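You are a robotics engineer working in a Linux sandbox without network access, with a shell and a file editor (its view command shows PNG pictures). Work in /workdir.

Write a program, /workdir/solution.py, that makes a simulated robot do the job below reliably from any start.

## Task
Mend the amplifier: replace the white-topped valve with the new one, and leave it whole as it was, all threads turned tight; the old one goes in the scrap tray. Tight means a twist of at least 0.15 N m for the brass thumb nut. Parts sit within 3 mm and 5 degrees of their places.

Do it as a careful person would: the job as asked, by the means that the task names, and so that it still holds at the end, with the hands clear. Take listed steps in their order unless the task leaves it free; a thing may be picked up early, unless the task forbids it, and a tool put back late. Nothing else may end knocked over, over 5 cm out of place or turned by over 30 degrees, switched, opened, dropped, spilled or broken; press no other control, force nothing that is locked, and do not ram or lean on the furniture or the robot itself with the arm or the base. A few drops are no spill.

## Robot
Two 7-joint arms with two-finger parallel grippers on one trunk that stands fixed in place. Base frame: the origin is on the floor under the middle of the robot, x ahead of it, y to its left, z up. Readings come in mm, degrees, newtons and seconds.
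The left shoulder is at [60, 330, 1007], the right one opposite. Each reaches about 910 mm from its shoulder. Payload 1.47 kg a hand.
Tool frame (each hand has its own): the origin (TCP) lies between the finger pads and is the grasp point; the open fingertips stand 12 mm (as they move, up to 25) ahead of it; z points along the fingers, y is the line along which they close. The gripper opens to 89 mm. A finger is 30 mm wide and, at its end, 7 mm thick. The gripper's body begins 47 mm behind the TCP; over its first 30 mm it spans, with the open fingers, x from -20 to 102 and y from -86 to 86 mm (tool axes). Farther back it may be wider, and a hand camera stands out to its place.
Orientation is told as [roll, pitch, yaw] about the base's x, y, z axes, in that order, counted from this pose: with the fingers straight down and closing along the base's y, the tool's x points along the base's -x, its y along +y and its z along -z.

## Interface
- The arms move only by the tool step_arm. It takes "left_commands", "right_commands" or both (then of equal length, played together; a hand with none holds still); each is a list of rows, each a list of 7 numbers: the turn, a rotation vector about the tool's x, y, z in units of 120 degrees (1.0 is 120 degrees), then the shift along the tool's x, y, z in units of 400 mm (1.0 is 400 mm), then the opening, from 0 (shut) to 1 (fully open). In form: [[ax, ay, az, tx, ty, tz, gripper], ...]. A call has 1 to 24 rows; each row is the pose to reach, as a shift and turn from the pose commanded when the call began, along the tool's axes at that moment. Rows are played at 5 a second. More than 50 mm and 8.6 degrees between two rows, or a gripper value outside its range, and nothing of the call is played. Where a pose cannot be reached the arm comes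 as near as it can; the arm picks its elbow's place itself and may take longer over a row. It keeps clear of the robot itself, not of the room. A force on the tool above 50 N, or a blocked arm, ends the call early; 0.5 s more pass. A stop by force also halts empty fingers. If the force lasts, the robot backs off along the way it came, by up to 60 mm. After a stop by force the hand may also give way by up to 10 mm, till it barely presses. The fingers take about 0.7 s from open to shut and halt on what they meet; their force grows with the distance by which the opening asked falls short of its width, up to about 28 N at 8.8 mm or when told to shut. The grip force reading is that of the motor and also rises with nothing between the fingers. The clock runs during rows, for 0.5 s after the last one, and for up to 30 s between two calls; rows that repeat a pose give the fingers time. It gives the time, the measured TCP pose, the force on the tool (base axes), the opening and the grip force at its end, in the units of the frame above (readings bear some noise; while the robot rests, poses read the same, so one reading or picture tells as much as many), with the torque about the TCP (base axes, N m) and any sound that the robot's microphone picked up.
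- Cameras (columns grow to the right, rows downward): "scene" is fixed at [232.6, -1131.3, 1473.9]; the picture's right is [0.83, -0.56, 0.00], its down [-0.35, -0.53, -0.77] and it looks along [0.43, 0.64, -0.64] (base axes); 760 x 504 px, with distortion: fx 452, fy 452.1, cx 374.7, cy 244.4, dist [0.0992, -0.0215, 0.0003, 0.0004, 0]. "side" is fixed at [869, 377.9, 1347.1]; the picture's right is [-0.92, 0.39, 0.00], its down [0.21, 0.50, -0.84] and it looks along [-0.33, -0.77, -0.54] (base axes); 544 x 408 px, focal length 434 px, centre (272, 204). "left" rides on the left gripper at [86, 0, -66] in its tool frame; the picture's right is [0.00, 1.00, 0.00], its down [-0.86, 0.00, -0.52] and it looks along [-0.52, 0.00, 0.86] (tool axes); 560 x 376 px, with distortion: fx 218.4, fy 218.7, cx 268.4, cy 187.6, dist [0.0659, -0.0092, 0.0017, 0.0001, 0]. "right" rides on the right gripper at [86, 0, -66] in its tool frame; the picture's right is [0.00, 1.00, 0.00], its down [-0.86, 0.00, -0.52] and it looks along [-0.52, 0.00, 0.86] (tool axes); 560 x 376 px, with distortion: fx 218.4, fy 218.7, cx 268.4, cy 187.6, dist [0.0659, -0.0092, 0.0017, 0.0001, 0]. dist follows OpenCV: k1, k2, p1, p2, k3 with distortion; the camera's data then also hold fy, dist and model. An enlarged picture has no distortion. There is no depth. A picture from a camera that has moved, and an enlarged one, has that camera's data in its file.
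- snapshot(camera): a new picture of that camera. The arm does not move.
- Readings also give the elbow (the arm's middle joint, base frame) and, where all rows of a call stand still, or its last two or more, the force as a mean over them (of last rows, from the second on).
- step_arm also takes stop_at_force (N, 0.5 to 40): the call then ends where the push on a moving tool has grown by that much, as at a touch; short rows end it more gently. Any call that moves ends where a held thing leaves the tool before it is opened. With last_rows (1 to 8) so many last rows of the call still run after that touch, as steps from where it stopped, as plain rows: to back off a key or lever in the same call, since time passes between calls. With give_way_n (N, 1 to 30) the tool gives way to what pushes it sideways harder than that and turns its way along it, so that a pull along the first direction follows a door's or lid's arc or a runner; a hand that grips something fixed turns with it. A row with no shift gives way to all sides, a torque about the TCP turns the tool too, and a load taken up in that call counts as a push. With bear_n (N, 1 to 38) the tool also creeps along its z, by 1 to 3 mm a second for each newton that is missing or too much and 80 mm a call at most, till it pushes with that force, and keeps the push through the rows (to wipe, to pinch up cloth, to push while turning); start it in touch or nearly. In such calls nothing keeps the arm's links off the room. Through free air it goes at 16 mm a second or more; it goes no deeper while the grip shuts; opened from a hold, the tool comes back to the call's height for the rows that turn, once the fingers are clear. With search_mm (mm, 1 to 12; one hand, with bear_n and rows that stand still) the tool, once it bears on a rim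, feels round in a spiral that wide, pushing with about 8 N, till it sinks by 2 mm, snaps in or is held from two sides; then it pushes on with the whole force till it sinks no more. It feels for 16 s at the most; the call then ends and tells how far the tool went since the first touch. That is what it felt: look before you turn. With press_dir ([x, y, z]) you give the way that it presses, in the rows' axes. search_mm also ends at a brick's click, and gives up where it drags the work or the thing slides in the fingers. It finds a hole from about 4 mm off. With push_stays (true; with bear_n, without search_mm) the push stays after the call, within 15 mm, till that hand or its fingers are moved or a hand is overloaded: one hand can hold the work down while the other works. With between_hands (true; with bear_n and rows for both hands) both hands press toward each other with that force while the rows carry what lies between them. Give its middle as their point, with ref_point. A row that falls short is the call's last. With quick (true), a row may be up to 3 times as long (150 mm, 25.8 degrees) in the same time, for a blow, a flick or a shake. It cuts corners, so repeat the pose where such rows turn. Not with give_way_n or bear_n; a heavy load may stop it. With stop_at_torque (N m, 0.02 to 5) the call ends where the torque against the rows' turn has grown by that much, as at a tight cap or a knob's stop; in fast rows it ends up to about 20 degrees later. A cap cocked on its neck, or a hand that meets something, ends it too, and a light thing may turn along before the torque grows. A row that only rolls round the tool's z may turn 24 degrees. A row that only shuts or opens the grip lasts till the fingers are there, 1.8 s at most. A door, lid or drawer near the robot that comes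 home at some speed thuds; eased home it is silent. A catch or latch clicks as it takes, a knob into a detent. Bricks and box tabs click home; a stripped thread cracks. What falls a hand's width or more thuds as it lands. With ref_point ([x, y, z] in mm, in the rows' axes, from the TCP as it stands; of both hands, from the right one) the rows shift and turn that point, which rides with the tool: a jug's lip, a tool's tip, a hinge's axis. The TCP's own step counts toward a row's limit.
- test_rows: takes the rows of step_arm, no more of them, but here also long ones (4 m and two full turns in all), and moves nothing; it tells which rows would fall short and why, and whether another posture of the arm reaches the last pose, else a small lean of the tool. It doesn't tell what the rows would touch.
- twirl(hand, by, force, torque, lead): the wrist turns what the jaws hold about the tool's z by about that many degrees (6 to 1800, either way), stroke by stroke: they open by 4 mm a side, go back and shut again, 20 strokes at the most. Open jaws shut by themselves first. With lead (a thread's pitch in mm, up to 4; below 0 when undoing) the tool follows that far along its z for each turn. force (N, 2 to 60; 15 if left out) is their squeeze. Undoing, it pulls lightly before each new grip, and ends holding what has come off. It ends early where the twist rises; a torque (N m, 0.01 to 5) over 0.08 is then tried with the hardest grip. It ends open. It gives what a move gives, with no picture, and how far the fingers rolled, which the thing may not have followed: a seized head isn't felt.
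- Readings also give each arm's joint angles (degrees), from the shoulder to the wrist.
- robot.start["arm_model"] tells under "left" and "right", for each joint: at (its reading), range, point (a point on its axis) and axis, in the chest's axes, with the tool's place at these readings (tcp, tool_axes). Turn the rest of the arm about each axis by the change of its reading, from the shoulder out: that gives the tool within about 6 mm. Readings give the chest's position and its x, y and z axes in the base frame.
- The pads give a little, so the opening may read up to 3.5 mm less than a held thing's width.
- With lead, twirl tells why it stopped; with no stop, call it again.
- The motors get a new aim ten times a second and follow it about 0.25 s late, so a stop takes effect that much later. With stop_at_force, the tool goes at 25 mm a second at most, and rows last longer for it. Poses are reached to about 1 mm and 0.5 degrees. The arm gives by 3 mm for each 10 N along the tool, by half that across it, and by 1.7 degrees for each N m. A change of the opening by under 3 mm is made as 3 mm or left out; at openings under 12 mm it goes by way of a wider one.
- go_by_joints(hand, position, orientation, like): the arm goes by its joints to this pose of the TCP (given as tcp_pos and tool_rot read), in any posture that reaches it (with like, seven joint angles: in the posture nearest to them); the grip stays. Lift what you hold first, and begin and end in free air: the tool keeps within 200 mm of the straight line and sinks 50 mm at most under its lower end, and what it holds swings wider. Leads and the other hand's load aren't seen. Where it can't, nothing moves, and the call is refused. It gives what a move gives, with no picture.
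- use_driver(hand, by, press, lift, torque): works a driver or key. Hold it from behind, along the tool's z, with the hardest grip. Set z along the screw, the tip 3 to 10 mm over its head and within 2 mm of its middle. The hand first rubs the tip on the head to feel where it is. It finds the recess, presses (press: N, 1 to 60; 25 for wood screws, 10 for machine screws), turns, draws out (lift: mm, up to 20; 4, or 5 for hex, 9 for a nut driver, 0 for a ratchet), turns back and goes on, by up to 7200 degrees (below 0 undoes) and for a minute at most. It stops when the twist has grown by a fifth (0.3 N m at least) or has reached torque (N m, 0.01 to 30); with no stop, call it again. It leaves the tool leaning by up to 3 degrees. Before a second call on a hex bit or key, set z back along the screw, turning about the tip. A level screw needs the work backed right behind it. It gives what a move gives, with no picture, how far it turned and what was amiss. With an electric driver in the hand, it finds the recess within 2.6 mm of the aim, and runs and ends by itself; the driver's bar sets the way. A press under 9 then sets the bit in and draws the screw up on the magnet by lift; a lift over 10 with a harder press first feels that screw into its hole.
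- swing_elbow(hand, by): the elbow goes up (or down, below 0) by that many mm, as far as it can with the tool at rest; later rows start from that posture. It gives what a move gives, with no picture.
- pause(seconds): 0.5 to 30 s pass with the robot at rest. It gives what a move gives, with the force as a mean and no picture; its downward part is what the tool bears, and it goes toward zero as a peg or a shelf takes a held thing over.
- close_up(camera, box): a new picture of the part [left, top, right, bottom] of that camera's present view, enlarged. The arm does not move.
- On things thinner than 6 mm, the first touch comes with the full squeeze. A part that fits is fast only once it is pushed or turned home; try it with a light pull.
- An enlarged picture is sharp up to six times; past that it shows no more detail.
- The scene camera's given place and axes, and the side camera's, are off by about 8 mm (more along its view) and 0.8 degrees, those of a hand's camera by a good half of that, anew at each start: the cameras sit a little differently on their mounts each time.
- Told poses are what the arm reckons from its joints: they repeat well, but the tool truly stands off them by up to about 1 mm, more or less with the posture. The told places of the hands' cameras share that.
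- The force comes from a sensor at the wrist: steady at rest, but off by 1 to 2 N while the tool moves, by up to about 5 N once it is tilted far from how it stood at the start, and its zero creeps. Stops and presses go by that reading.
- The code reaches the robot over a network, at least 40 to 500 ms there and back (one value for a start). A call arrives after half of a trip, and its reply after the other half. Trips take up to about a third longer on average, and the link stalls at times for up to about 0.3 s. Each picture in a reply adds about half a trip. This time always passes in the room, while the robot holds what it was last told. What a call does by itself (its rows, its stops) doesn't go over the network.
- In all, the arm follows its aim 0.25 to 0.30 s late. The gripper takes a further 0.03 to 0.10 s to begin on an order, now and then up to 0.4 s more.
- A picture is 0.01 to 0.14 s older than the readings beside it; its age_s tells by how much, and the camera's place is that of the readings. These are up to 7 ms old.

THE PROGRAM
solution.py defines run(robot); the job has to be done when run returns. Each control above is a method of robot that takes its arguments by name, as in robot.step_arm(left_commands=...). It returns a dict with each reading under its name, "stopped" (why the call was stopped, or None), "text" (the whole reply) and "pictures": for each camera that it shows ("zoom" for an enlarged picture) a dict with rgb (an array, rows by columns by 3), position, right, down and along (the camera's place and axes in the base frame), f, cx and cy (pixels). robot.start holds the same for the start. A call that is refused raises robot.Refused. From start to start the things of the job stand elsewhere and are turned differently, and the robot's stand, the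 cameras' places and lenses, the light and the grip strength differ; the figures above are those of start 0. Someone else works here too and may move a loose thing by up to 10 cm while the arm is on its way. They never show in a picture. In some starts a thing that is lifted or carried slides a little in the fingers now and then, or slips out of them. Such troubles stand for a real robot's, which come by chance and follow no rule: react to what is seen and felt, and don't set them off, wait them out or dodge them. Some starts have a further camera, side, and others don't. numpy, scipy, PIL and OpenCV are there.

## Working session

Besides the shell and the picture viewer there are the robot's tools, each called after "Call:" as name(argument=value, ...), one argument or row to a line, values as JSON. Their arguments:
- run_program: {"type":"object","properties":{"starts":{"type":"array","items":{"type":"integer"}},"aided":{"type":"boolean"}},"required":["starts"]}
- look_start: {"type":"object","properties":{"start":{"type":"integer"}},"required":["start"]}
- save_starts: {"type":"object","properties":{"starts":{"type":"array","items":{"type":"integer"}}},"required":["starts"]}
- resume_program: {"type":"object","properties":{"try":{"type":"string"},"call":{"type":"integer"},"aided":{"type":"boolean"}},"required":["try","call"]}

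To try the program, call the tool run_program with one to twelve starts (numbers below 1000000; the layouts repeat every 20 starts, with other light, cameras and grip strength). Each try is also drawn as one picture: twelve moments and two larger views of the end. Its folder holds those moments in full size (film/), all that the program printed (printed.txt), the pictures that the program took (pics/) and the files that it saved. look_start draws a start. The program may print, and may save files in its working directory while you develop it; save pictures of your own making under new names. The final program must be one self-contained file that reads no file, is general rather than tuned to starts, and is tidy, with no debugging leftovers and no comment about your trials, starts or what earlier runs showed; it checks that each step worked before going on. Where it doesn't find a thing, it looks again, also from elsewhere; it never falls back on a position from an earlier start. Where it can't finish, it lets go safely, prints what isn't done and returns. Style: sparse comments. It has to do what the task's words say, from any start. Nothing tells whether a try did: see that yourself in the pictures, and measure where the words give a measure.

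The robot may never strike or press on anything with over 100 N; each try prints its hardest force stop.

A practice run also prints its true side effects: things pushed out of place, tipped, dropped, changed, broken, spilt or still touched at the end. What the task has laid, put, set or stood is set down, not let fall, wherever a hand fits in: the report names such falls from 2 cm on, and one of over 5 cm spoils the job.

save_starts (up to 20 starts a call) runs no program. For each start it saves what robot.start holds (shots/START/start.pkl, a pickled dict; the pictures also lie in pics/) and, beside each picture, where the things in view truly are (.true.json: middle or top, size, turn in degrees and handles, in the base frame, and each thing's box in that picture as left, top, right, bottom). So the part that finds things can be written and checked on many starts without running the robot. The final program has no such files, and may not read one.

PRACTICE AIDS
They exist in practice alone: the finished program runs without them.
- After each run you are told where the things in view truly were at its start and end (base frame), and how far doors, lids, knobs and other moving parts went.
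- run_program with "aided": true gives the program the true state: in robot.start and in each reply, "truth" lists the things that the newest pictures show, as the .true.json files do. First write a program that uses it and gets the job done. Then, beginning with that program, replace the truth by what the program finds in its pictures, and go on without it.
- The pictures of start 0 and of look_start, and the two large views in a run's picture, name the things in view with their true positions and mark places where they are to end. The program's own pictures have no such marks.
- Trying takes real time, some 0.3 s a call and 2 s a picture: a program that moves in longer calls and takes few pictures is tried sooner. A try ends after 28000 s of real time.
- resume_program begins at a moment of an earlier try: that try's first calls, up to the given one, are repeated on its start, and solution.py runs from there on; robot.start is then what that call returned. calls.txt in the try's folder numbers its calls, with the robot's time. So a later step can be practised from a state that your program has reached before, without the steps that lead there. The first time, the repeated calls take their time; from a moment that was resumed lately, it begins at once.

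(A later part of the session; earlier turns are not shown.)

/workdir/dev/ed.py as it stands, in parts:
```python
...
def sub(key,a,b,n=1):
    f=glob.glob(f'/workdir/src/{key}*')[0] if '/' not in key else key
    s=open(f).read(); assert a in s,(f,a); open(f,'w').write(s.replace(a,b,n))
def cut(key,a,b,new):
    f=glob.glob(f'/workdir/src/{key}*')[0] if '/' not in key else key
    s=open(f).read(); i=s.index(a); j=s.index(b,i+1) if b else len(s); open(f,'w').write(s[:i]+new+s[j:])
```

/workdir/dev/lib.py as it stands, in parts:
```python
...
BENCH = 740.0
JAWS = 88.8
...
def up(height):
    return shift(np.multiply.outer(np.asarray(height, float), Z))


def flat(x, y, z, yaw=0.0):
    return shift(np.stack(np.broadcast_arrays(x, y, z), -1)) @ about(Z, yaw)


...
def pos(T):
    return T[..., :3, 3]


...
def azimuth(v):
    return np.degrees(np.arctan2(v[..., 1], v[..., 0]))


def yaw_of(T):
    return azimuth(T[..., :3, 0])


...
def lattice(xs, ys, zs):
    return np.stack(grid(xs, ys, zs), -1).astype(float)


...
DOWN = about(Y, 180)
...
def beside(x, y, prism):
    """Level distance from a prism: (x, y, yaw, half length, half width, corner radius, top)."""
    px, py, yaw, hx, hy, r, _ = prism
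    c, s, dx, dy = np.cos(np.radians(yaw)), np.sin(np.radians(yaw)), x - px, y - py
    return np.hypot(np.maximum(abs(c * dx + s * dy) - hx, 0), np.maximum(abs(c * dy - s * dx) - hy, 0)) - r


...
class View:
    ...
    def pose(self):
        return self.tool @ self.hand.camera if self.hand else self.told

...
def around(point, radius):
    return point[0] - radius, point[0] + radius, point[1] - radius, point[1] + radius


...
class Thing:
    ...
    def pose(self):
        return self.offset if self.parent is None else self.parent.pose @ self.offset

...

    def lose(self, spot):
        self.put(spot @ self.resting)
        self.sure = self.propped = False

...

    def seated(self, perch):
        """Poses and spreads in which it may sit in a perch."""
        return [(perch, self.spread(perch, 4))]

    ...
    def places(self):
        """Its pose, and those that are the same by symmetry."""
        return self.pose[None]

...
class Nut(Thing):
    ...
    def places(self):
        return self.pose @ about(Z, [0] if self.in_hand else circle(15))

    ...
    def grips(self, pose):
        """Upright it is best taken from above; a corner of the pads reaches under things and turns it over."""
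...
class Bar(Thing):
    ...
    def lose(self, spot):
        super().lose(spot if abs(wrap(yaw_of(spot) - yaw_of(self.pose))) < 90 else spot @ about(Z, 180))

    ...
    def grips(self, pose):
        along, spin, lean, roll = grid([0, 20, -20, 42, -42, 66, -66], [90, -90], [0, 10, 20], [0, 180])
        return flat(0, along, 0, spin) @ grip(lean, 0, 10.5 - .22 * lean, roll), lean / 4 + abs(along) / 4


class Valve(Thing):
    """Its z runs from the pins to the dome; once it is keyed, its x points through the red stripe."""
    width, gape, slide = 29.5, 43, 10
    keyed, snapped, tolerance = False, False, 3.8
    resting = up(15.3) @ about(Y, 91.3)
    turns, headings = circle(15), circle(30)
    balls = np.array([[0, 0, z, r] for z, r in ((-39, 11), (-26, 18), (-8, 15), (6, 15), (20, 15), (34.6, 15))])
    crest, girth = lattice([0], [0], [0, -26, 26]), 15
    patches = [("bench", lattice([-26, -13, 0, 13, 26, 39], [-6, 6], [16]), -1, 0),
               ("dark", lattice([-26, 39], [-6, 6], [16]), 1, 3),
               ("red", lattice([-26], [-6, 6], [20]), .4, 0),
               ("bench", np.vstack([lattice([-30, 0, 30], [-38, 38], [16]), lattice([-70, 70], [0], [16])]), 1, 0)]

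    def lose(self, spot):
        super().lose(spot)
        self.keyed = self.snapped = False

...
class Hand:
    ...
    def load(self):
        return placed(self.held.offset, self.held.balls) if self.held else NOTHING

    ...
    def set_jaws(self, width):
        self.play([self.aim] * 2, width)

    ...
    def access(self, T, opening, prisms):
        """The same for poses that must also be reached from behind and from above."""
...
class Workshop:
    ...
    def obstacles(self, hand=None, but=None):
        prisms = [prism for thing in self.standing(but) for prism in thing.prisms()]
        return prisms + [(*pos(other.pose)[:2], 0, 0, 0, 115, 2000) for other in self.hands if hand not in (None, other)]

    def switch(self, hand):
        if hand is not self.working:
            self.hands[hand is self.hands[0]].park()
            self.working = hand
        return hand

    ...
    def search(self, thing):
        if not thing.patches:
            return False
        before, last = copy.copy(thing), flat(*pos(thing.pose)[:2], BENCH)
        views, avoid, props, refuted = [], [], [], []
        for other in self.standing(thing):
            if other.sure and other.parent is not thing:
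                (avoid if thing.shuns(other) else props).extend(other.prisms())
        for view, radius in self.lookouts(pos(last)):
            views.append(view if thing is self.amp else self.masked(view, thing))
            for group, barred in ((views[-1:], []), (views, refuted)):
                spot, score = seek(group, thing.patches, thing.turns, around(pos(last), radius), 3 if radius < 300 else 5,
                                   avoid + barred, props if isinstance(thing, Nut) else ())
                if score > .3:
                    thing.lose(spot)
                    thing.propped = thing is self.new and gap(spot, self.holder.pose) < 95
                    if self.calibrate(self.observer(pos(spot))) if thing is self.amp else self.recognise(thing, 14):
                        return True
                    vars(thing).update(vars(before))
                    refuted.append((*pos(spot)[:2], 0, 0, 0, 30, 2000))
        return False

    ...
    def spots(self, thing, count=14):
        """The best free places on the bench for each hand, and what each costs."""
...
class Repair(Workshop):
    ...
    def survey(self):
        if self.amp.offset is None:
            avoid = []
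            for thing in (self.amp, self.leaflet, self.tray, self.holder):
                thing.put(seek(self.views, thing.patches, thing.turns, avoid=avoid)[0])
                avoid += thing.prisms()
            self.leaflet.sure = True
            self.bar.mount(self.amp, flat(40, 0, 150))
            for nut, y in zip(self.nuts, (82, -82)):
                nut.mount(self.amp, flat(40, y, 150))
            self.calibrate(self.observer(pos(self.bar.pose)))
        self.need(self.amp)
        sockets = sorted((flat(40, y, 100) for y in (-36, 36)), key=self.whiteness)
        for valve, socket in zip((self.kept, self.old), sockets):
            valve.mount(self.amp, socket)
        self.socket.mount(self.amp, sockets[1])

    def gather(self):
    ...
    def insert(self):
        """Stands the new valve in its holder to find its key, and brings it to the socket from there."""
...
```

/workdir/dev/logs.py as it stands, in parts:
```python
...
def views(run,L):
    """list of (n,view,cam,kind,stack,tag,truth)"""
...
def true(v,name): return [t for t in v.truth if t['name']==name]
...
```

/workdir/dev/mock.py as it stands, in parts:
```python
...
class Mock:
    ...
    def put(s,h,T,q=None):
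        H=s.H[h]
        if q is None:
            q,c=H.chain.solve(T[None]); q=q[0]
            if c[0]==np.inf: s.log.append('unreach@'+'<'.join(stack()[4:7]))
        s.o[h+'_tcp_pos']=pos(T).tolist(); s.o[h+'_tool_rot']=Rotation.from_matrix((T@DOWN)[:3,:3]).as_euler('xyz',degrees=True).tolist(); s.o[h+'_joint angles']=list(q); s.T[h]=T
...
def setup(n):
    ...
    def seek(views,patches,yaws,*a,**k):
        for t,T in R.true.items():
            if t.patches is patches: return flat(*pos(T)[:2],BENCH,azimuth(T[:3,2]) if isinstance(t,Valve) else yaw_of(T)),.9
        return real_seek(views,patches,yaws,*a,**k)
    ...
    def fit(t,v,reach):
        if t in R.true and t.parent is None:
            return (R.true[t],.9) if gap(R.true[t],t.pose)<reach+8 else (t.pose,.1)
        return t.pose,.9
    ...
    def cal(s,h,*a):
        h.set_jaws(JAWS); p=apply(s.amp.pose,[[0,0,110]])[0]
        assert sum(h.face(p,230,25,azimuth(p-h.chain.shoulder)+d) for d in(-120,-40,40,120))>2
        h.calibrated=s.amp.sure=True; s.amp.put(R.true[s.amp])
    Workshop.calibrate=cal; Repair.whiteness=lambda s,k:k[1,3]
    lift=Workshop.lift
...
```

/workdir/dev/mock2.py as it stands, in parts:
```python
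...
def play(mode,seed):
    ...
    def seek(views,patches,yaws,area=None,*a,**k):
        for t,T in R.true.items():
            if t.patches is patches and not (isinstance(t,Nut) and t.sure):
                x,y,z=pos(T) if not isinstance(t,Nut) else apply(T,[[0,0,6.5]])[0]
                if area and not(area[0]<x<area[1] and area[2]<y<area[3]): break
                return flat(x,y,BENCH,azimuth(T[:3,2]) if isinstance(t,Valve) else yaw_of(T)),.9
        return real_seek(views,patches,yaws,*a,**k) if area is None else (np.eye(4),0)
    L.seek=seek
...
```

```bash
cd /workdir && sed -n 1,150p src/60_workshop.py; cat dev/t_vseek2.py; cat dev/ed.py dev/rec.py dev/main.py dev/opt.py dev/x_slip.py dev/x_res.py dev/logs.py
```

```text
# ---------------------------------------------------------------- finding, taking and setting down

Route = collections.namedtuple("Route", "cost hand place grip goal")
NO_ROUTE = Route(np.inf, None, None, None, None)
AWKWARD = 14
PLAN = np.meshgrid(np.arange(-200, 1200, 10.), np.arange(-1200, 1200, 10.), indexing="ij")
LOOKOUTS = (300, 20, 180, 220), (330, 30, 70, 280), (350, 30, -70, 400), (420, 10, 0, 900)


class Workshop:
    def __init__(self, robot):
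        self.robot, self.working, self.blocked, self.reserved = robot, None, [], []
        self.hands = [Hand(robot, name, self.obstacles) for name in ("left", "right")]
        self.amp, self.leaflet = Amplifier("amplifier"), Leaflet("leaflet")
        self.tray, self.holder, self.bar = Tray("scrap tray"), Holder("valve holder"), Bar("bar")
        self.nuts = [Nut("first nut"), Nut("second nut")]
        self.old, self.kept, self.new = Valve("old valve"), Valve("sound valve"), Valve("new valve")
        self.socket = Socket("socket")
        self.things = [self.amp, self.leaflet, self.tray, self.holder, self.socket, self.bar, *self.nuts,
                       self.old, self.kept, self.new]
        owners = {hand.name: hand for hand in self.hands}
        self.views = [View(picture, owners.get(camera)) for camera, picture in robot.start["pictures"].items()]
        self.fixed = [camera for camera in robot.start["pictures"] if camera not in owners]

    def standing(self, but=None):
        return [thing for thing in self.things if thing is not but and thing.offset is not None and not thing.in_hand]

    def obstacles(self, hand=None, but=None):
        prisms = [prism for thing in self.standing(but) for prism in thing.prisms()]
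        return prisms + [(*pos(other.pose)[:2], 0, 0, 0, 115, 2000) for other in self.hands if hand not in (None, other)]

    def switch(self, hand):
        if hand is not self.working:
            self.hands[hand is self.hands[0]].park()
            self.working = hand
        return hand

    def use(self, hand):
        """Readies a hand for exact work."""
        if not self.switch(hand).calibrated and not self.calibrate(hand):
            raise Setback("the amplifier is no longer in its place")
        return hand

    def observer(self, point):
        """The hand that holds something, or else the one that is best placed to look at a point."""
        return min(self.hands, key=lambda h: (not h.held, np.linalg.norm(point - h.chain.shoulder) - 130 * h.calibrated))

    def calibrate(self, hand, reach=50):
        """Finds how the hand's camera sits, and the amplifier with it, from four sides; tells whether it could."""
        amp, views, traces, known = self.amp, [], [], hand.camera
        if not self.switch(hand).held:
            hand.set_jaws(JAWS)
        point = apply(amp.pose, [[0, 0, 110]])[0]
        for side in (-120, -40, 40, 120):
            if hand.face(point, 230, 25, azimuth(point - hand.chain.shoulder) + side):
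                views.append(hand.snapshot())
        if len(views) < 3:
            raise Setback(f"the {hand.name} hand gets no view of the amplifier")
        shifts, turns = lattice(span(reach, 5), span(reach, 5), [0]), about(Z, span(18, 2))
        rough = best(scan(views, amp.outline, amp.pose, shifts, turns, 6), amp.pose)[0]
        for view in views:
            T = best(locate(view, amp.outline, up(z) @ rough, (12, 12, 0, 0, 0, 4)) for z in span(16, 8))[0]
            T = refine(view, amp.outline, T, (5, 5, 8, 0, 0, 2), (3, 2, 1.2))[0]
            traces.append(Trace(view, amp.outline, T))
            traces[-1].match(T, 1)

        def place(p):
            hand.camera = CAMERA @ shift(p[:3]) @ turn(p[3:6])
            return rough @ flat(p[6], p[7], 0, p[8])

        p, spread = np.zeros(9), np.array([3, 3, 8, .4, .4, .4, 20, 20, 5])
        for noise in (8, 4, 2, 1, .4):
            p = solve_pose(traces, place, p, spread, noise)
        for reach in (1.5, 1):
            traces = [Trace(view, amp.outline, place(p)) for view in views]
            for trace in traces:
                trace.match(place(p), reach)
            p = solve_pose(traces, place, p, spread, .4)
        T = place(p)
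        if sorted(trace.support(T) for trace in traces)[-3] < amp.least_support:
            hand.camera, amp.sure = known, False
            return False
        if not amp.sure or gap(T, amp.pose) > 3:
            amp.put(T)
        hand.calibrated = amp.sure = True
        self.views += views
        return True

    def confirm(self, thing, view, reach=7):
        pose, support = thing.fit(view, reach)
        twins = [other for other in self.standing(thing) if type(other) is type(thing) and other.sure]
        thing.sure = support > thing.least_support and all(gap(other.pose, pose) > 14 for other in twins)
        if thing.sure:
            thing.put(pose, thing.parent)
        return thing.sure

    def inspect(self, hand, thing, reach=7):
        return self.confirm(thing, hand.close_up(thing.extent(reach + 8)), reach)

    def need(self, *things):
        for thing in things:
            if not thing.sure:
                self.find(thing)

    def find(self, thing):
        """Looks for a thing where it last sat, then on the bench, then for its having toppled."""
        parent, offset = (thing.parent, thing.offset) if thing.parent else thing.perch or (None, None)
        if parent and not self.recognise(parent):
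            self.find(parent)
        if parent and self.perched(thing, thing.seated(parent.pose @ offset), parent) or self.search(thing):
            return
        if not (parent and self.perched(thing, thing.toppled(parent.pose @ offset))):
            raise Setback(f"the {thing.name} was not found")

    def glances(self, point, distance, tilt, extent, subject):
        """Enlarged views of a point from two sides, in which the other things are masked."""
        hand = self.use(self.observer(point))
        for side, more in ((180, 0), (60, 12)):
            if hand.face(point, distance, tilt + more, side + azimuth(point - hand.chain.shoulder)):
                yield self.masked(hand.close_up(extent), subject)

    def masked(self, view, subject):
        view.blockers = np.vstack([view.blockers] + [placed(other.pose, other.balls) for other in self.standing(subject)
                                                     if other.sure and other is not subject.parent])
        return view

    def recognise(self, thing, reach=7):
        """Whether a thing is within reach of where it is thought to be."""
        for view in self.glances(pos(thing.pose), thing.viewing, thing.obliquity, thing.extent(reach + 16), thing):
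            if reach > 7:
                thing.put(thing.fit(view, reach)[0], thing.parent)
            if self.confirm(thing, view, 7 if reach == 7 else 3):
                return True
        return False

    def perched(self, thing, guesses, parent=None):
        if not guesses:
            return False
        poses = np.array([pose for pose, _ in guesses])
        extent = apply(poses @ inv(thing.pose), thing.extent(22)).reshape(-1, 3)
        for view in self.glances(pos(poses).mean(0), thing.viewing + 20, 25, extent, thing):
            pose, support = best(locate(view, thing.outline, pose, spread) for pose, spread in guesses)
            if support > thing.least_support:
                thing.put(pose, parent)
                thing.sure, thing.propped = True, parent is None
                return True
        return False

    def lookouts(self, point):
import sys,os,time; sys.path.insert(0,'dev')
from logs import *; import lib as L; from lib import *
D=pickle.load(open('dev/vseek.pkl','rb'))
def mk(d): v=View.__new__(View); v.__dict__.update(d); return v
body=lambda xs,z=16: lattice(xs,[-6,6],[z])
rimb=np.vstack([lattice([-30,0,30],[-38,38],[16]),lattice([-70,70],[0],[16])])
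pn,po=([("bench",body([-26,-13,0,13,26,39]),-1,0),("dark",body([-26,39]),1,3),("red",body([-26],20),.4,0),("red",body([0,20,39]),-1,0),("bench",rimb,1,0)],
        [("bench",body([-26,39]),-1,0),("dark",body([-26]),.7,3),("paper",body([36],22),.7,3),("red",body([-26],20),.4,0),("red",body([0,20,39]),-1,0),("bench",rimb,.6,0)])
res=[]
for run,n,t,d,truth in D[int(sys.argv[1])::2]:
    v=mk(d); c=np.array(t['centre']); old=t['name']!='valve'; V=Valve('a'); row=[]; t0=time.time()
    for T,s in itertools.islice(seek([v],po if old else pn,circle(15),around(c,260),4),8):
        V.lose(T); P,sup=V.fit(v,11); row.append((np.linalg.norm(pos(T)[:2]-c[:2]),np.linalg.norm(pos(P)[:2]-c[:2]),s,sup))
    res.append((old,run,n,np.array(row),gap(v.pose,shift(c)),time.time()-t0))
pickle.dump(res,open(f'/tmp/vs{sys.argv[1]}.pkl','wb'))
import glob
def sub(key,a,b,n=1):
    f=glob.glob(f'/workdir/src/{key}*')[0] if '/' not in key else key
    s=open(f).read(); assert a in s,(f,a); open(f,'w').write(s.replace(a,b,n))
def cut(key,a,b,new):
    f=glob.glob(f'/workdir/src/{key}*')[0] if '/' not in key else key
    s=open(f).read(); i=s.index(a); j=s.index(b,i+1) if b else len(s); open(f,'w').write(s[:i]+new+s[j:])


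import pickle, sys, traceback
np.set_printoptions(precision=2, suppress=True, linewidth=170)


class Rec:
    """dev only: logs calls"""
    def __init__(s, robot):
        s.r, s.start, s.Refused = robot, robot.start, robot.Refused
        s.f = open('log.pkl', 'wb'); s.t = open('trace.txt', 'w'); s.n = 0; s.truth = robot.start.get('truth'); s.tag = ''
        s.dump('start', {}, robot.start)
    def dump(s, name, k, o):
        o = dict(o)
        o['pictures'] = {c: dict(p, rgb=cv2.imencode('.png', p['rgb'])[1]) for c, p in o.get('pictures', {}).items()}
        who = sys._getframe(2); st = []
        while who and len(st) < 8:
            st.append(who.f_code.co_name); who = who.f_back
        pickle.dump((s.n, name, k, o, st, s.tag), s.f); s.f.flush()
        h = k.get('hand') or k.get('camera') or ('left' if 'left_commands' in k else 'right')
        if h + '_tcp_pos' in o:
            g = lambda x: str(o[h + '_' + x]).replace(', ', ' ')
            ex = [l for l in o.get('text', '').split('\n') if l and not l.startswith(('left_', 'right_', 'chest', 'clock', 'truth', 'right joints', 'left joints', 'stops so far'))]
            print(s.n, '%.0f' % o['clock'], name[:5], h[0], '<'.join(x for x in st if x not in ('play', 'line', 'f', 'run', '<module>', 'guarded', 'attempt', '_run_code', '_run_module_as_main', 'detour', 'by_joints'))[:44], g('tcp_pos'), g('tool_rot'), 'F', g('contact_force'), 'T', g('wrist_torque'), 'o', g('opening'),
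                  {a[-6:]: b for a, b in k.items() if a not in ('press_dir', 'left_commands', 'right_commands', 'hand', 'position', 'orientation', 'like', 'camera', 'box')} or '', ' | '.join(ex).replace('the force on the tool changed by as much as was asked', 'force').split('; the commanded')[0][:160] if name not in ('snapshot', 'close_up') else '', file=s.t, flush=True)
    def note(s, *a): print('#', *a, file=s.t, flush=True)
    def __getattr__(s, name):
        def f(**k):
            s.n += 1
            try: o = getattr(s.r, name)(**k)
            except s.Refused as e:
                s.note('REFUSED', name, str(e)[:300]); raise
            if o.get('truth'): s.truth = o['truth']
            s.dump(name, k, o); return o
        return f

NAMES = {'amplifier': 'valve power amplifier', 'scrap tray': 'scrap tray', 'valve holder': 'valve holder', 'bar': 'retaining bar', 'first nut': 'brass thumb nut', 'second nut': 'brass thumb nut', 'old valve': 'white-topped valve', 'new valve': 'valve'}
MID = {'amplifier': 81, 'scrap tray': 15, 'valve holder': 12, 'bar': -6, 'first nut': 6.5, 'second nut': 6.5}


def err(R, t):
    c = [x for x in (R.truth or []) if x['name'] == NAMES.get(t.name)]
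    if not c or t.offset is None: return ''
    p = apply(t.pose, [[0, 0, MID.get(t.name, 0)]])[0]
    x = min(c, key=lambda x: np.linalg.norm(p - x['centre']))
    return 'err %s yaw %.1f/%s tilt %.1f/%s' % (np.round(p - x['centre'], 1), wrap(yaw_of(t.pose) + 90), x['yaw'], slant(t.pose), x['tilt'])


def run(robot):
    import time, copy
    R = Rec(robot)
    def hook(cls, name, after):
        f0 = getattr(cls, name)
        def f(*a, **k):
            t0 = time.process_time(); r = f0(*a, **k); after(r, time.process_time() - t0, *a); return r
        setattr(cls, name, f)
    def onfit(r, dt, t, v, reach):
        o, p = t.offset, t.parent; t0 = t.pose; t.put(r[0], p)
        R.note('fit', t.name, 'reach', reach, 'sup %.2f' % r[1], 'moved', np.round(pos(r[0]) - pos(t0), 1), err(R, t), '%.1fs' % dt); t.offset = o
        R.dump('fit', {}, dict(thing=t.name, prior=t0, pose=r[0], sup=r[1], reach=reach, camera=v.hand.camera if v.hand else None))
    fit0 = Workshop.confirm
    def confirm(w, t, v, reach=7):
        f0 = t.fit
        def f(v, reach):
            t0 = time.process_time(); r = f0(v, reach); onfit(r, time.process_time() - t0, t, v, reach); return r
        t.fit = f
        try: return fit0(w, t, v, reach)
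        finally: del t.fit
    Workshop.confirm = confirm
    hook(Nut, 'fit', lambda r, dt, t, v, reach: reach == 14 and onfit(r, dt, t, v, reach))
    hook(Workshop, 'calibrate', lambda r, dt, w, h: (R.note('cal', h.name, pos(inv(CAMERA) @ h.camera), rotvec(inv(CAMERA) @ h.camera), err(R, w.amp), '%.1fs' % dt), R.dump('cal', {}, dict(hand=h.name, camera=h.camera, amp=w.amp.pose))))
    hook(Workshop, 'route', lambda r, dt, w, t, *a: R.note('route', t.name, '%.1f' % r.cost, r.hand and (r.hand.name, 'lean %.0f' % slant(r.grip @ DOWN), np.round(pos(r.grip)), 'goal', np.round(pos(r.goal)), 'tilt %.0f' % slant(r.goal)), '%.1fs' % dt))
    hook(Workshop, 'carry', lambda r, dt, w, h, *a: R.note('held', h.held.name, err(R, h.held)))
    hook(Workshop, 'let_go', lambda r, dt, w, h, *a: R.note('let go', *[(t.name, err(R, t)) for t in w.things if t.offset is not None and gap(t.pose, a[0]) < 1]))
    hook(Repair, 'wrench', lambda r, dt, w, n: R.note('wrench', r.hand.name, 'lean %.0f' % slant(r.grip @ DOWN), r.low, r.high, '%.1fs' % dt))
    hook(Valve, 'stripe', lambda r, dt, t, v: R.note('stripe', r, r is not None and wrap(yaw_of(t.pose) + r + 90), err(R, t)))
    Setback.__init__ = lambda e, m: R.note('SETBACK', m)
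    hook(Workshop, 'perched', lambda r, dt, w, t, g, *a: R.note('perched', t.name, len(g), r, err(R, t), '%.1fs' % dt))
    repair = Repair(R)
    if 'RESUME' in globals(): RESUME(repair, R)
    steps = (repair.steps() + [Step('clear', repair.clear_off)])[globals().get('FIRST', 0):globals().get('LAST', 99)]
    def save():
        st = dict(things={t.name: {k: (v.name if k == 'parent' and v is not None else v) for k, v in t.__dict__.items() if k != 'perch'} for t in repair.things},
                  hands={h.name: dict(camera=h.camera, calibrated=h.calibrated, offsets=h.offsets, jaws=h.jaws) for h in repair.hands})
        R.dump('state', {}, st)
    for number, (name, step, vital) in enumerate(steps):
        R.note('=====', name); R.tag = name; save()
        def guarded():
            try: step()
            finally: pass
        try:
            if not repair.attempt(guarded, globals().get('TRIES', 7)):
                print('Not done:', name)
                if vital: return
        except Exception:
            R.note(traceback.format_exc()); print('CRASH', name, traceback.format_exc()[-300:]); return
    print('done, calls', R.n)
TRIES=5

def RESUME(repair, R):
    """practice only: lets things fall so that the recovery gets exercised"""
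    rng = np.random.default_rng(int(abs(R.start['left_joint angles'][0] * 100) + R.start['pictures']['scene']['rgb'].sum() % 1000))
    seen, plan = set(), {}
    lift0, play0, joints0 = Workshop.lift, Hand.play, Hand.by_joints
    def drop(hand):
        thing = hand.held; plan.clear(); T = thing.pose
        play0(hand, [hand.aim] * 4, thing.gape + 10); play0(hand, [hand.aim] * 4, 0)
        if hand.opening > 3: play0(hand, [hand.aim] * 3, thing.gape + 10); hand.opening = 0
        hand.stopped = 'the held thing left the tool'
        o = R.snapshot(camera='scene')
        c = [t for t in R.truth if t['name'] == NAMES[thing.name]]
        msg = ['DROP', thing.name, np.round(apply(inv(repair.amp.pose), [pos(T)])[0]).tolist(), '->', *[(np.round(apply(inv(repair.amp.pose), [t['centre']])[0]).tolist(), t['tilt']) for t in c]]
        R.note(*msg); print(*msg)
    def due(hand):
        if hand.held and 'k' in plan:
            plan['k'] -= 1
            if plan['k'] < 0: drop(hand); return True
    def lift(w, hand, thing, *a):
        key = thing.name, R.tag, thing.parent and thing.parent.name
        plan.clear()
        if key not in seen and key[:2] + (None,) not in seen and rng.random() < ODDS[type(thing).__name__]: plan['k'] = rng.choice(WHEN)
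        seen.add(key); lift0(w, hand, thing, *a)
    def play(hand, *a, **k):
        r = play0(hand, *a, **k)
        return False if 'stop_at_force' not in k and 'bear_n' not in k and due(hand) or k.get('stop_at_force') == 22 and due(hand) else r
    def by_joints(hand, *a):
        joints0(hand, *a); due(hand)
    Workshop.lift, Hand.play, Hand.by_joints = lift, play, by_joints
    for name in ('touch', 'let_go'):
        def wrap_(f): return lambda *a, **k: (plan.clear(), f(*a, **k))[1]
        setattr(Workshop, name, wrap_(getattr(Workshop, name)))
ODDS = dict(Nut=.7, Bar=.4, Valve=.35); WHEN = [0, 0, 1, 1, 2, 3]; TRIES = 6

def _load(run):
    out = []
    with open(f'/workdir/runs/{run}/log.pkl', 'rb') as f:
        while True:
            try: r = pickle.load(f)
            except Exception: break
            out.append(r)
    return out


def _pics(o): return {c: dict(p, rgb=cv2.imdecode(p['rgb'], 1)) for c, p in o['pictures'].items()}


_init = Workshop.__init__
def _init2(w, robot):
    robot.start = dict(robot.start, pictures=_pics(_load(RUN)[0][3])); _init(w, robot)
Workshop.__init__ = _init2


def RESUME(w, R):
    names = {t.name: t for t in w.things} | {h.name: h for h in w.hands}; w.views = []
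    for m, name, k, o, st, tg in _load(RUN):
        if name == 'state':
            for t, d in o['things'].items():
                names[t].__dict__.update(d); names[t].parent = names.get(d['parent'])
            for h, d in o['hands'].items(): names[h].__dict__.update(d)
            if tg == TAG: break
        if 'left_tcp_pos' in o:
            for h in w.hands: h.read(o)
        if name in ('snapshot', 'start'):
            w.views += [View(p, names.get(c)) for c, p in _pics(o).items()]
    for h in w.hands: h.read(R.start); h.aim = h.pose; h.jaws = h.opening
    w.working = names[WORKING]
    globals()['FIRST'] = [s.name for s in w.steps()].index(TAG)
    if 'AFTER' in globals(): AFTER(w, R)
import pickle,glob,cv2,numpy as np
def load(run,pics=True):
    d=sorted(glob.glob(f'/workdir/runs/{run}'))[0]; out=[]
    with open(d+'/log.pkl','rb') as f:
        while True:
            try: r=pickle.load(f)
            except Exception: break
            if pics:
                for p in r[3]['pictures'].values(): p['rgb']=cv2.imdecode(p['rgb'],1)
            out.append(r)
    return out
class Fake:
    def __init__(s,L): s.camera=L.CAMERA; s.pose=None; s.opening=88.8; s.offsets=[]; s.calibrated=False; s.load=L.NOTHING
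def views(run,L):
    """list of (n,view,cam,kind,stack,tag,truth)"""
    H={h:Fake(L) for h in('left','right')}; out=[]; truth=None
    for n,name,k,o,st,tag in load(run):
        for h in H:
            if h+'_tcp_pos' in o:
                T=L.shift(o[h+'_tcp_pos']); T[:3,:3]=L.Rotation.from_euler('xyz',o[h+'_tool_rot'],degrees=True).as_matrix()@L.DOWN[:3,:3]; H[h].pose=T; H[h].opening=o[h+'_opening']; H[h].name=h
        truth=o.get('truth') or truth
        for c,p in o['pictures'].items():
            cam=k.get('camera',c); v=L.View(p,H.get(cam)); v.n,v.cam,v.kind,v.stack,v.tag,v.truth=n,cam,c,st,tag,truth
            out.append(v)
    return out
def true(v,name): return [t for t in v.truth if t['name']==name]
def sheet(ims,cols,name='a'):
    h=max(i.shape[0] for i in ims); w=max(i.shape[1] for i in ims); out=np.zeros((h*-(-len(ims)//cols),w*cols,3),np.uint8)
    for i,im in enumerate(ims):
        if im.ndim==2: im=np.dstack([im]*3)
        out[i//cols*h:i//cols*h+im.shape[0],i%cols*w:i%cols*w+im.shape[1]]=np.clip(im,0,255)
    cv2.imwrite(f'/workdir/dev/{name}.png',out[...,::-1])
def draw(v,L,outline,T,k=2,crop=None):
    t=L.Trace(v,outline,T); t.match(T,.8); im=cv2.resize(v.rgb,None,fx=k,fy=k,interpolation=cv2.INTER_CUBIC); uv=(t.pixels(T)+.5)*k-.5
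    for p,w,m in zip(uv,t.weight,t.misses(T)): cv2.circle(im,tuple(np.round(p*8).astype(int)),9,(0,255,0) if w>.3 and abs(m)<.6 else (255,0,255),-1,cv2.LINE_AA,3)
    if crop:
        c=np.clip((uv.min(0)+uv.max(0))/2,np.array(crop)/2,np.array(im.shape[1::-1])-np.array(crop)/2).astype(int); im=im[max(c[1]-crop[1]//2,0):c[1]+crop[1]//2,max(c[0]-crop[0]//2,0):c[0]+crop[0]//2]
    return im

def start_views(s,L):
    import json
    d=pickle.load(open(f'/workdir/shots/{s}/start.pkl','rb')); out=[]; T={}
    for f in glob.glob(f'/workdir/shots/{s}/pics/*.true.json'):
        for t in json.load(open(f))['things']: T[(t['name'],tuple(t.get('centre',t.get('top'))))]=t
    for c,p in d['pictures'].items():
        h=None
        if c in('left','right'):
            h=Fake(L); h.pose=L.shift(d[c+'_tcp_pos']); h.pose[:3,:3]=L.Rotation.from_euler('xyz',d[c+'_tool_rot'],degrees=True).as_matrix()@L.DOWN[:3,:3]
        v=L.View(p,h); v.cam=c; v.truth=list(T.values()); out.append(v)
    return out

def full(run,L):
    """views with calibrated cameras frozen, fits and states attached"""
    H={h:Fake(L) for h in('left','right')}; out=[]; truth=None; amp=None; fits=[]
    for n,name,k,o,st,tag in load(run):
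        if name=='cal': H[o['hand']].camera=o['camera']; H[o['hand']].calibrated=True; amp=o['amp']
        if name=='fit' and out: out[-1].fits.append(o)
        if name=='state': state=o
        for h in H:
            if h+'_tcp_pos' in o:
                T=L.shift(o[h+'_tcp_pos']); T[:3,:3]=L.Rotation.from_euler('xyz',o[h+'_tool_rot'],degrees=True).as_matrix()@L.DOWN[:3,:3]; H[h].pose=T; H[h].opening=o[h+'_opening']; H[h].name=h
        truth=o.get('truth') or truth
        for c,p in o['pictures'].items():
            cam=k.get('camera',c); v=L.View(p,H.get(cam)); v.n,v.cam,v.kind,v.stack,v.tag,v.truth,v.amp,v.fits=n,cam,c,st,tag,truth,amp,[]
            v.tcp=H[cam].pose if cam in H else None
            out.append(v)
    return out
```

```bash
cd /workdir && cat > /tmp/e.py <<'EOF'
import sys; sys.path.insert(0,'/workdir/dev')
from ed import *
cut('40','''    patches = [("bench", lattice([-26, -13, 0, 13, 26, 39]''','''    def lose(self, spot):
        super().lose(spot)
        self.keyed''','''
    def __init__(self, name, white=False):
        def along(xs, z=16):
            return lattice(xs, [-6, 6], [z])

        super().__init__(name)
        margins = np.vstack([lattice([-30, 0, 30], [-38, 38], [16]), lattice([-70, 70], [0], [16])])
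        self.patches = [("red", along([-26], 20), .4, 0), ("red", along([0, 20, 39]), -1, 0)]
        if white:
            self.patches += [("bench", along([-26, 39]), -1, 0), ("bench", margins, .6, 0),
                             ("dark", along([-26]), .7, 3), ("paper", along([36], 22), .7, 3)]
        else:
            self.patches += [("bench", along([-26, -13, 0, 13, 26, 39]), -1, 0), ("bench", margins, 1, 0),
                             ("dark", along([-26, 39]), 1, 3)]

    def likeliest(self, spots, view):
        """Glass has little colour of its own, so its outline decides among the first few spots."""
        def merit(spot):
            trial.lose(spot[0])
            return trial.fit(view, 11)[1] + .3 * spot[1]

        trial = copy.copy(self)
        return max(itertools.islice(spots, 8), key=merit)

''')
sub('40','''    def seated(self, perch):
        """Poses and spreads in which it may sit''','''    def likeliest(self, spots, view):
        return next(spots)

    def seated(self, perch):
        """Poses and spreads in which it may sit''')
sub('60','Valve("old valve")','Valve("old valve", white=True)')
sub('60','''                spot, score = seek(group, thing.patches, thing.turns, around(pos(last), radius), 3 if radius < 300 else 5,
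                                   avoid + barred, props if isinstance(thing, Nut) else ())
                if score > .3:''','''                spots = seek(group, thing.patches, thing.turns, around(pos(last), radius), 3 if radius < 300 else 5,
                             avoid + barred, props if isinstance(thing, Nut) else ())
                spot, score = thing.likeliest(spots, views[-1])
                if score > .3:''')
sub('70','thing.put(seek(self.views, thing.patches, thing.turns, avoid=avoid)[0])','thing.put(next(seek(self.views, thing.patches, thing.turns, avoid=avoid))[0])')
sub('/workdir/dev/mock.py','''if t.patches is patches: return flat(*pos(T)[:2],BENCH,azimuth(T[:3,2]) if isinstance(t,Valve) else yaw_of(T)),.9''','''if t.patches is patches: return itertools.repeat((flat(*pos(T)[:2],BENCH,azimuth(T[:3,2]) if isinstance(t,Valve) else yaw_of(T)),.9))''')
sub('/workdir/dev/mock.py','''        h.set_jaws(JAWS); p=apply''','''        s.switch(h); h.held or h.set_jaws(JAWS); p=apply''')
sub('/workdir/dev/mock.py','''s.amp.put(R.true[s.amp])
''','''s.amp.put(R.true[s.amp]); return True
''')
sub('/workdir/dev/mock2.py','''return flat(x,y,BENCH,azimuth(T[:3,2]) if isinstance(t,Valve) else yaw_of(T)),.9''','''return itertools.repeat((flat(x,y,BENCH,azimuth(T[:3,2]) if isinstance(t,Valve) else yaw_of(T)),.9))''')
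sub('/workdir/dev/mock2.py','else (np.eye(4),0)','else itertools.repeat((np.eye(4),0))')
EOF
python /tmp/e.py && dev/build.sh dev/rec.py dev/main.py dev/opt.py && cat dev/m2.sh && time python -W ignore dev/mock2.py plain 12 14; python - <<'EOF'
import pickle,numpy as np
res=pickle.load(open('/tmp/vs0.pkl','rb'))+pickle.load(open('/tmp/vs1.pkl','rb'))
for old in (0,1):
    s=[]
    for o,run,n,r,d,t in res:
        if o==old:
            k=(r[:,3]+.3*r[:,2]).argmax()
            if r[k,1]<8: s.append(r[k,2])
    print(old,np.round(np.percentile(s,[0,5,10,25,50,100]),2))
EOF
```

```text
#!/bin/bash
# m2.sh mode a b
cd /workdir; export OMP_NUM_THREADS=1 OPENBLAS_NUM_THREADS=1; m=$((($2+$3)/2))
python -W ignore dev/mock2.py $1 $2 $m > /tmp/m_$1_1.txt 2>&1 & python -W ignore dev/mock2.py $1 $m $3 > /tmp/m_$1_2.txt 2>&1; wait
cat /tmp/m_$1_1.txt /tmp/m_$1_2.txt | sed 's/unreach@cal<use<observer//g' > /tmp/m_$1.txt
plain 12 L12 ok 350 54s unreach@cal<survey<attempt nR65 fL0 sL0 bL10 oL20 nR0 nL24 bL10 sL0 fL0  
plain 13 L13 ok 354 34s nR110 nR65 fR0 sR0 bR0 oL30 nR0 bR0 sR0 fL8 fR0  
0 [0.49 0.66 0.69 0.72 0.77 0.85]
1 [0.7  0.71 0.72 0.73 0.75 0.87]
real	1m29.786s
user	1m29.071s
sys	0m0.828s
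```

```bash
cd /workdir && ls dev | tr '\n' ' '; cat > dev/t_map.py <<'EOF'
"""where on the chassis can a fallen nut be taken?"""
import sys; sys.path.insert(0,'/workdir/dev')
from mock import *
n=int(sys.argv[1]); R,w=setup(n); w.survey(); w.gather()
for h in w.hands: h.calibrated=True
nut=w.nuts[1]; w.nuts[0].put(flat(300,600,BENCH))
for stage in ('full','bar off, old out'):
    if stage!='full': w.bar.put(flat(300,900,BENCH+12)); w.old.put(flat(300,-900,BENCH+12))
    print(stage); pr=w.obstacles(but=nut)
    rows=[]
    for x in range(-80,86,10):
        row=''
        for lie in (np.eye(4),up(13)@DOWN):
            for y in range(-145,146,10):
                T=w.amp.pose@flat(x,y,51)@lie
                if min(beside(*pos(T)[:2],p) for p in pr if p[6]>BENCH+56 and p[6]!=BENCH+150)<11: row+='#'; continue
                nut.put(T); g,c=nut.grips(T); P=nut.places()[::2]
                k=min((h.access(P[:,None]@g,nut.gape,pr)+c).min() for h in w.hands)
                row+='.' if k<np.inf else 'X'
            row+='   '
        print('%4d'%x,row,flush=True)
EOF
(python -W ignore dev/t_map.py 9 > /tmp/map9.txt &  python -W ignore dev/t_map.py 0 > /tmp/map0.txt; wait); cat /tmp/map9.txt /tmp/map0.txt
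```

```text
a.png b.png bare.pkl base.py build.sh cal.pkl cal0.pkl ed.py kin0.py lay2.pkl layout.py layouts.pkl lib.py logs.py m2.sh m_left_0.png m_left_1.png m_right_0.png m_right_1.png m_scene_0.png m_scene_1.png main.py mk_bare.py mk_fits.py mk_lay.py mock.py mock2.py mont.py opt.py opt_x.py plan.py rec.py restore.py sb.sh sheet.py solution_v1.py summ.py t_cal.py t_cal2.py t_cal3.py t_col.py t_geo.py t_geo0.py t_geo2.py t_geo3.py t_get.py t_held.py t_ik.py t_inhand.py t_moved.py t_moved2.py t_path.py t_q.py t_rows.py t_seek.py t_show.py t_spots.py t_sup.py t_v.py t_vseek.py t_vseek2.py vseek.pkl x_collect.py x_drop.py x_ins.py x_res.py x_slip.py full
 -80 ###########XXXXXXXXX#########.   ###########XXXX.XXXX#########.   
 -70 ###########X#######X#########.   ###########X#######X#########.   
 -60 #############################.   #############################.   
 -50 #############################.   #############################.   
 -40 #############################.   #############################.   
 -30 ###########X#######X#########.   ###########X#######X#########.   
 -20 ###########XXXXXXXXX#########.   ###########XXXXXXXXX#########.   
 -10 ###########XXXXXXXXX#########.   ###########XXXXXXXXX#########.   
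   0 XXXXXXXXXXXXXXXXXXXXXXXXXXXXX.   XXXXXXXXXXXXXXXXXXXXXXXXXXXXX.   
  10 XXXXXXXXXXXXXXXXXXXXXXXXXXXXX.   XXXXXXXXXXXXXXXXXXXXXXXXXXXXXX   
  20 X##XXXXXX####XXXX####XXXXXX##.   X##XXXXXX####XXXX####XXXXXX##X   
  30 ####X###X#####XX#####X###X####   ####X###X#####XX#####X###X####   
  40 ####X#########XX#####X###X####   ####X#########XX#####X###X####   
  50 ####X###X#####XX#####X###X####   ####X###X#####XX#####X###X####   
  60 .##XXXXXX####XXX#####XXXXXX##.   .##XXXXXX####XXX#####XXXXXX##.   
  70 ....XXXXX............XXXXX....   ....XXXXXXXXXXXXXXXXXXXXXX....   
  80 ......X................X......   ......XXXXXXXXXXXXXXXXXXX.....   
bar off, old out
 -80 ###########XXXXXXXXX#########.   ###########XXXX.XXXX#########.   
 -70 ###########X#######X#########.   ###########X#######X#########.   
 -60 #############################.   #############################.   
 -50 #############################.   #############################.   
 -40 #############################.   #############################.   
 -30 ###########X#######X#########.   ###########X#######X#########.   
 -20 ###########XXXXXXXXX#########.   ###########XXXXXXXXX#########.   
 -10 ###########XXXXXXXXX#########.   ###########XXXX..XXX#########.   
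   0 XXXXXXXXXXXXXXXX.XXXXXXXXXXXX.   X.XXXXXXXXXXXXX.XXXXXXXXXXXX..   
  10 XXXXXXXXXXXXXX....XXXXXXXXXXX.   XXXXXXXXXXXXXX..XXXXXXXXXXXXXX   
  20 X##XXXXXX####X.X.####XXXXXX##.   X##XXXXXX####XXXX####XXXXXX##.   
  30 ####X###X#####XX#####X###X####   ####X###X#####XX#####X###X####   
  40 ####X#########XX#####.###.####   ####X#########XX#####X###X####   
  50 ####X###X#####XX#####X###X####   ####X###X#####XX#####X###X####   
  60 .##XXXXXX####X.X.####X..XXX##.   .##XXXXXX####XXXX####XXXXXX##.   
  70 ..............................   ....XXXXXXXX...X.....XXXXX....   
  80 ..............................   .........X..X.................   
full
 -80 ###########XXXXXXXXX#########.   ###########XXXXXXXXX#########X   
 -70 ###########X#######X#########X   ###########X#######X#########X   
 -60 #############################X   #############################X   
 -50 #############################.   #############################.   
 -40 #############################.   #############################.   
 -30 ###########X#################.   ###########X#################.   
 -20 ###########XXXXXXXX##########.   ###########XXXXXXXX##########.   
 -10 ###########XXXXXXXXX#########.   ###########XXXXXXXXX#########.   
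   0 XXX##XXXXXXXXXXXXXXXXXXXXXXXX.   XXX##XXXXXXXXXXXXXXXXXXXXXXXX.   
  10 XXXXXXXXXXXXXXXXXXXXXXXXXXXXX.   XXXXXXXXXXXXXXXXXXXXXXXXXXXXXX   
  20 X##XXXXXX####XXX#####XXXXXX##X   X##XXXXXX####XXX#####XXXXXX##X   
  30 ####X###X#####XX#####X###X####   ####X###X#####XX#####X###X####   
  40 ####X#########XX#####X###X####   ####X#########XX#####X###X####   
  50 ####X###X#####XX#####X###X####   ####X###X#####XX#####X###X####   
  60 .##XXXXXX####XXXX####XXXXXX##.   .##XXXXXX####XXXX####XXXXXX##.   
  70 ....XXXXX............XXXXX....   ....XXXXXXXXXXXXXXXXXXXXXX....   
  80 ......X................X......   .....XXXXXXXXXXXXXXXXXXXX.....   
bar off, old out
 -80 ###########XXXXXXXXX#########.   ###########XXXXXXXXX#########X   
 -70 ###########X#######X#########X   ###########X#######X#########X   
 -60 #############################X   #############################X   
 -50 #############################.   #############################.   
 -40 #############################.   #############################.   
 -30 ###########X#################.   ###########X#################.   
 -20 ###########XXXXXXXX##########.   ###########XXXXXXXX##########.   
 -10 ###########XXXXXXXXX#########.   ###########XXXX..XXX#########.   
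   0 XXX##XXXXXXXXXXX.XXXXXXXXXXXX.   X.X##XXXXXXXXXX.XXXXXXXXXXXX..   
  10 XXXXXXXXXXXXXXX...XXXXXXXXXXX.   XXXXXXXXXXXXXX..XXXXXXXXXXXXXX   
  20 X##XXXXXX####X.X.####XXXXXX##X   X##XXXXXX####XXXX####XXXXXX##.   
  30 ####X###X#####XX#####X###X####   ####X###X#####XX#####X###X####   
  40 ####X#########XX#####.###.####   ####X#########XX#####X###X####   
  50 ####X###X#####XX#####X###X####   ####X###X#####XX#####X###X####   
  60 .##XXXXXX####X.X.####X..XXX##.   .##XXXXXX####XXXX####XXXXXX##.   
  70 ..............................   ....XXXXXXXX...X.....XXXXX....   
  80 ..............................   .........X..X.................   
```

```bash
cd /workdir && grep -h "DROP.*nut" runs/*/printed.txt | cut -c1-150 | head -70; echo; grep -l "left the tool" runs/*/trace.txt | tr '\n' ' '
```

```text
DROP first nut ([40.0, -82.0, 157.0], 0, -141.0) ([40.0, 83.0, 163.0], 0, -42.0)
DROP second nut ([313.0, -362.0, -734.0], 180, 73.0) ([40.0, 83.0, 163.0], 0, -42.0)
DROP first nut ([40.0, -82.0, 157.0], 0, -58.0) ([-1.0, 80.0, 61.0], 90, 106.0)
DROP second nut ([40.0, -82.0, 163.0], 0, 144.0) ([-1.0, 80.0, 61.0], 90, 106.0)
DROP first nut ([41.0, -83.0, 157.0], 0, -76.0) ([52.0, 53.0, 157.0], 180, -18.0)
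DROP second nut ([41.0, -83.0, 163.0], 0, 80.0) ([52.0, 53.0, 157.0], 180, -18.0)
DROP first nut ([40.0, -83.0, 157.0], 0, -80.0) ([-122.0, 315.0, 11.0], 90, 132.0)
DROP second nut ([447.0, -94.0, -734.0], 180, -71.0) ([-122.0, 315.0, 11.0], 90, 132.0)
DROP first nut ([39.0, -81.0, 157.0], 0, -82.0) ([50.0, 52.0, 157.0], 180, -23.0)
DROP second nut ([144.0, -329.0, 11.0], 90, -54.0) ([50.0, 52.0, 157.0], 180, -23.0)
DROP first nut ([39.0, -82.0, 157.0], 0, -111.0) ([55.0, 51.0, 157.0], 180, -51.0)
DROP second nut ([201.0, -236.0, 11.0], 90, 163.0) ([55.0, 51.0, 157.0], 180, -51.0)
DROP first nut ([40.0, -82.0, 157.0], 0, -110.0) ([40.0, 82.0, 163.0], 0, 94.0)
DROP second nut ([114.0, -181.0, 6.0], 0, 116.0) ([40.0, 82.0, 163.0], 0, 94.0)
DROP first nut [-8.0, 218.0, 81.0] -> ([41.0, -82.0, 157.0], 0) ([-7.0, 218.0, 6.0], 0)
DROP second nut [-24.0, -224.0, 80.0] -> ([-24.0, -225.0, 6.0], 0) ([-7.0, 218.0, 6.0], 0)
DROP second nut [49.0, -134.0, 216.0] -> ([136.0, -24.0, 11.0], 90) ([-7.0, 218.0, 6.0], 0)
DROP second nut [39.0, -83.0, 195.0] -> ([40.0, -82.0, 163.0], 0) ([-62.0, 241.0, 6.0], 0)
DROP second nut [43.0, -233.0, 46.0] -> ([27.0, -253.0, 11.0], 90) ([-62.0, 241.0, 6.0], 0)
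DROP first nut [39.0, 82.0, 264.0] -> ([40.0, -81.0, 157.0], 0) ([35.0, 66.0, 59.0], 30)
DROP first nut [38.0, 79.0, 230.0] -> ([40.0, -82.0, 157.0], 0) ([23.0, 45.0, 157.0], 180)
DROP first nut [110.0, 94.0, 230.0] -> ([40.0, -82.0, 157.0], 0) ([131.0, 53.0, 11.0], 90)
DROP first nut [39.0, 81.0, 230.0] -> ([41.0, -82.0, 157.0], 0) ([43.0, 46.0, 157.0], 180)
DROP first nut [15.0, 233.0, 195.0] -> ([41.0, -82.0, 157.0], 0) ([16.0, 230.0, 6.0], 180)
DROP first nut [52.0, 413.0, 45.0] -> ([41.0, -82.0, 157.0], 0) ([54.0, 411.0, 6.0], 0)
DROP second nut [40.0, -83.0, 194.0] -> ([41.0, -82.0, 163.0], 0) ([54.0, 411.0, 6.0], 0)

runs/011_start5/trace.txt runs/013_start14/trace.txt runs/015_start12/trace.txt runs/021_start23/trace.txt runs/022_start35/trace.txt runs/023_start52/trace.txt runs/023_start58/trace.txt runs/023_start59/trace.txt runs/030_start61/trace.txt runs/030_start64/trace.txt runs/030_start65/trace.txt 
```

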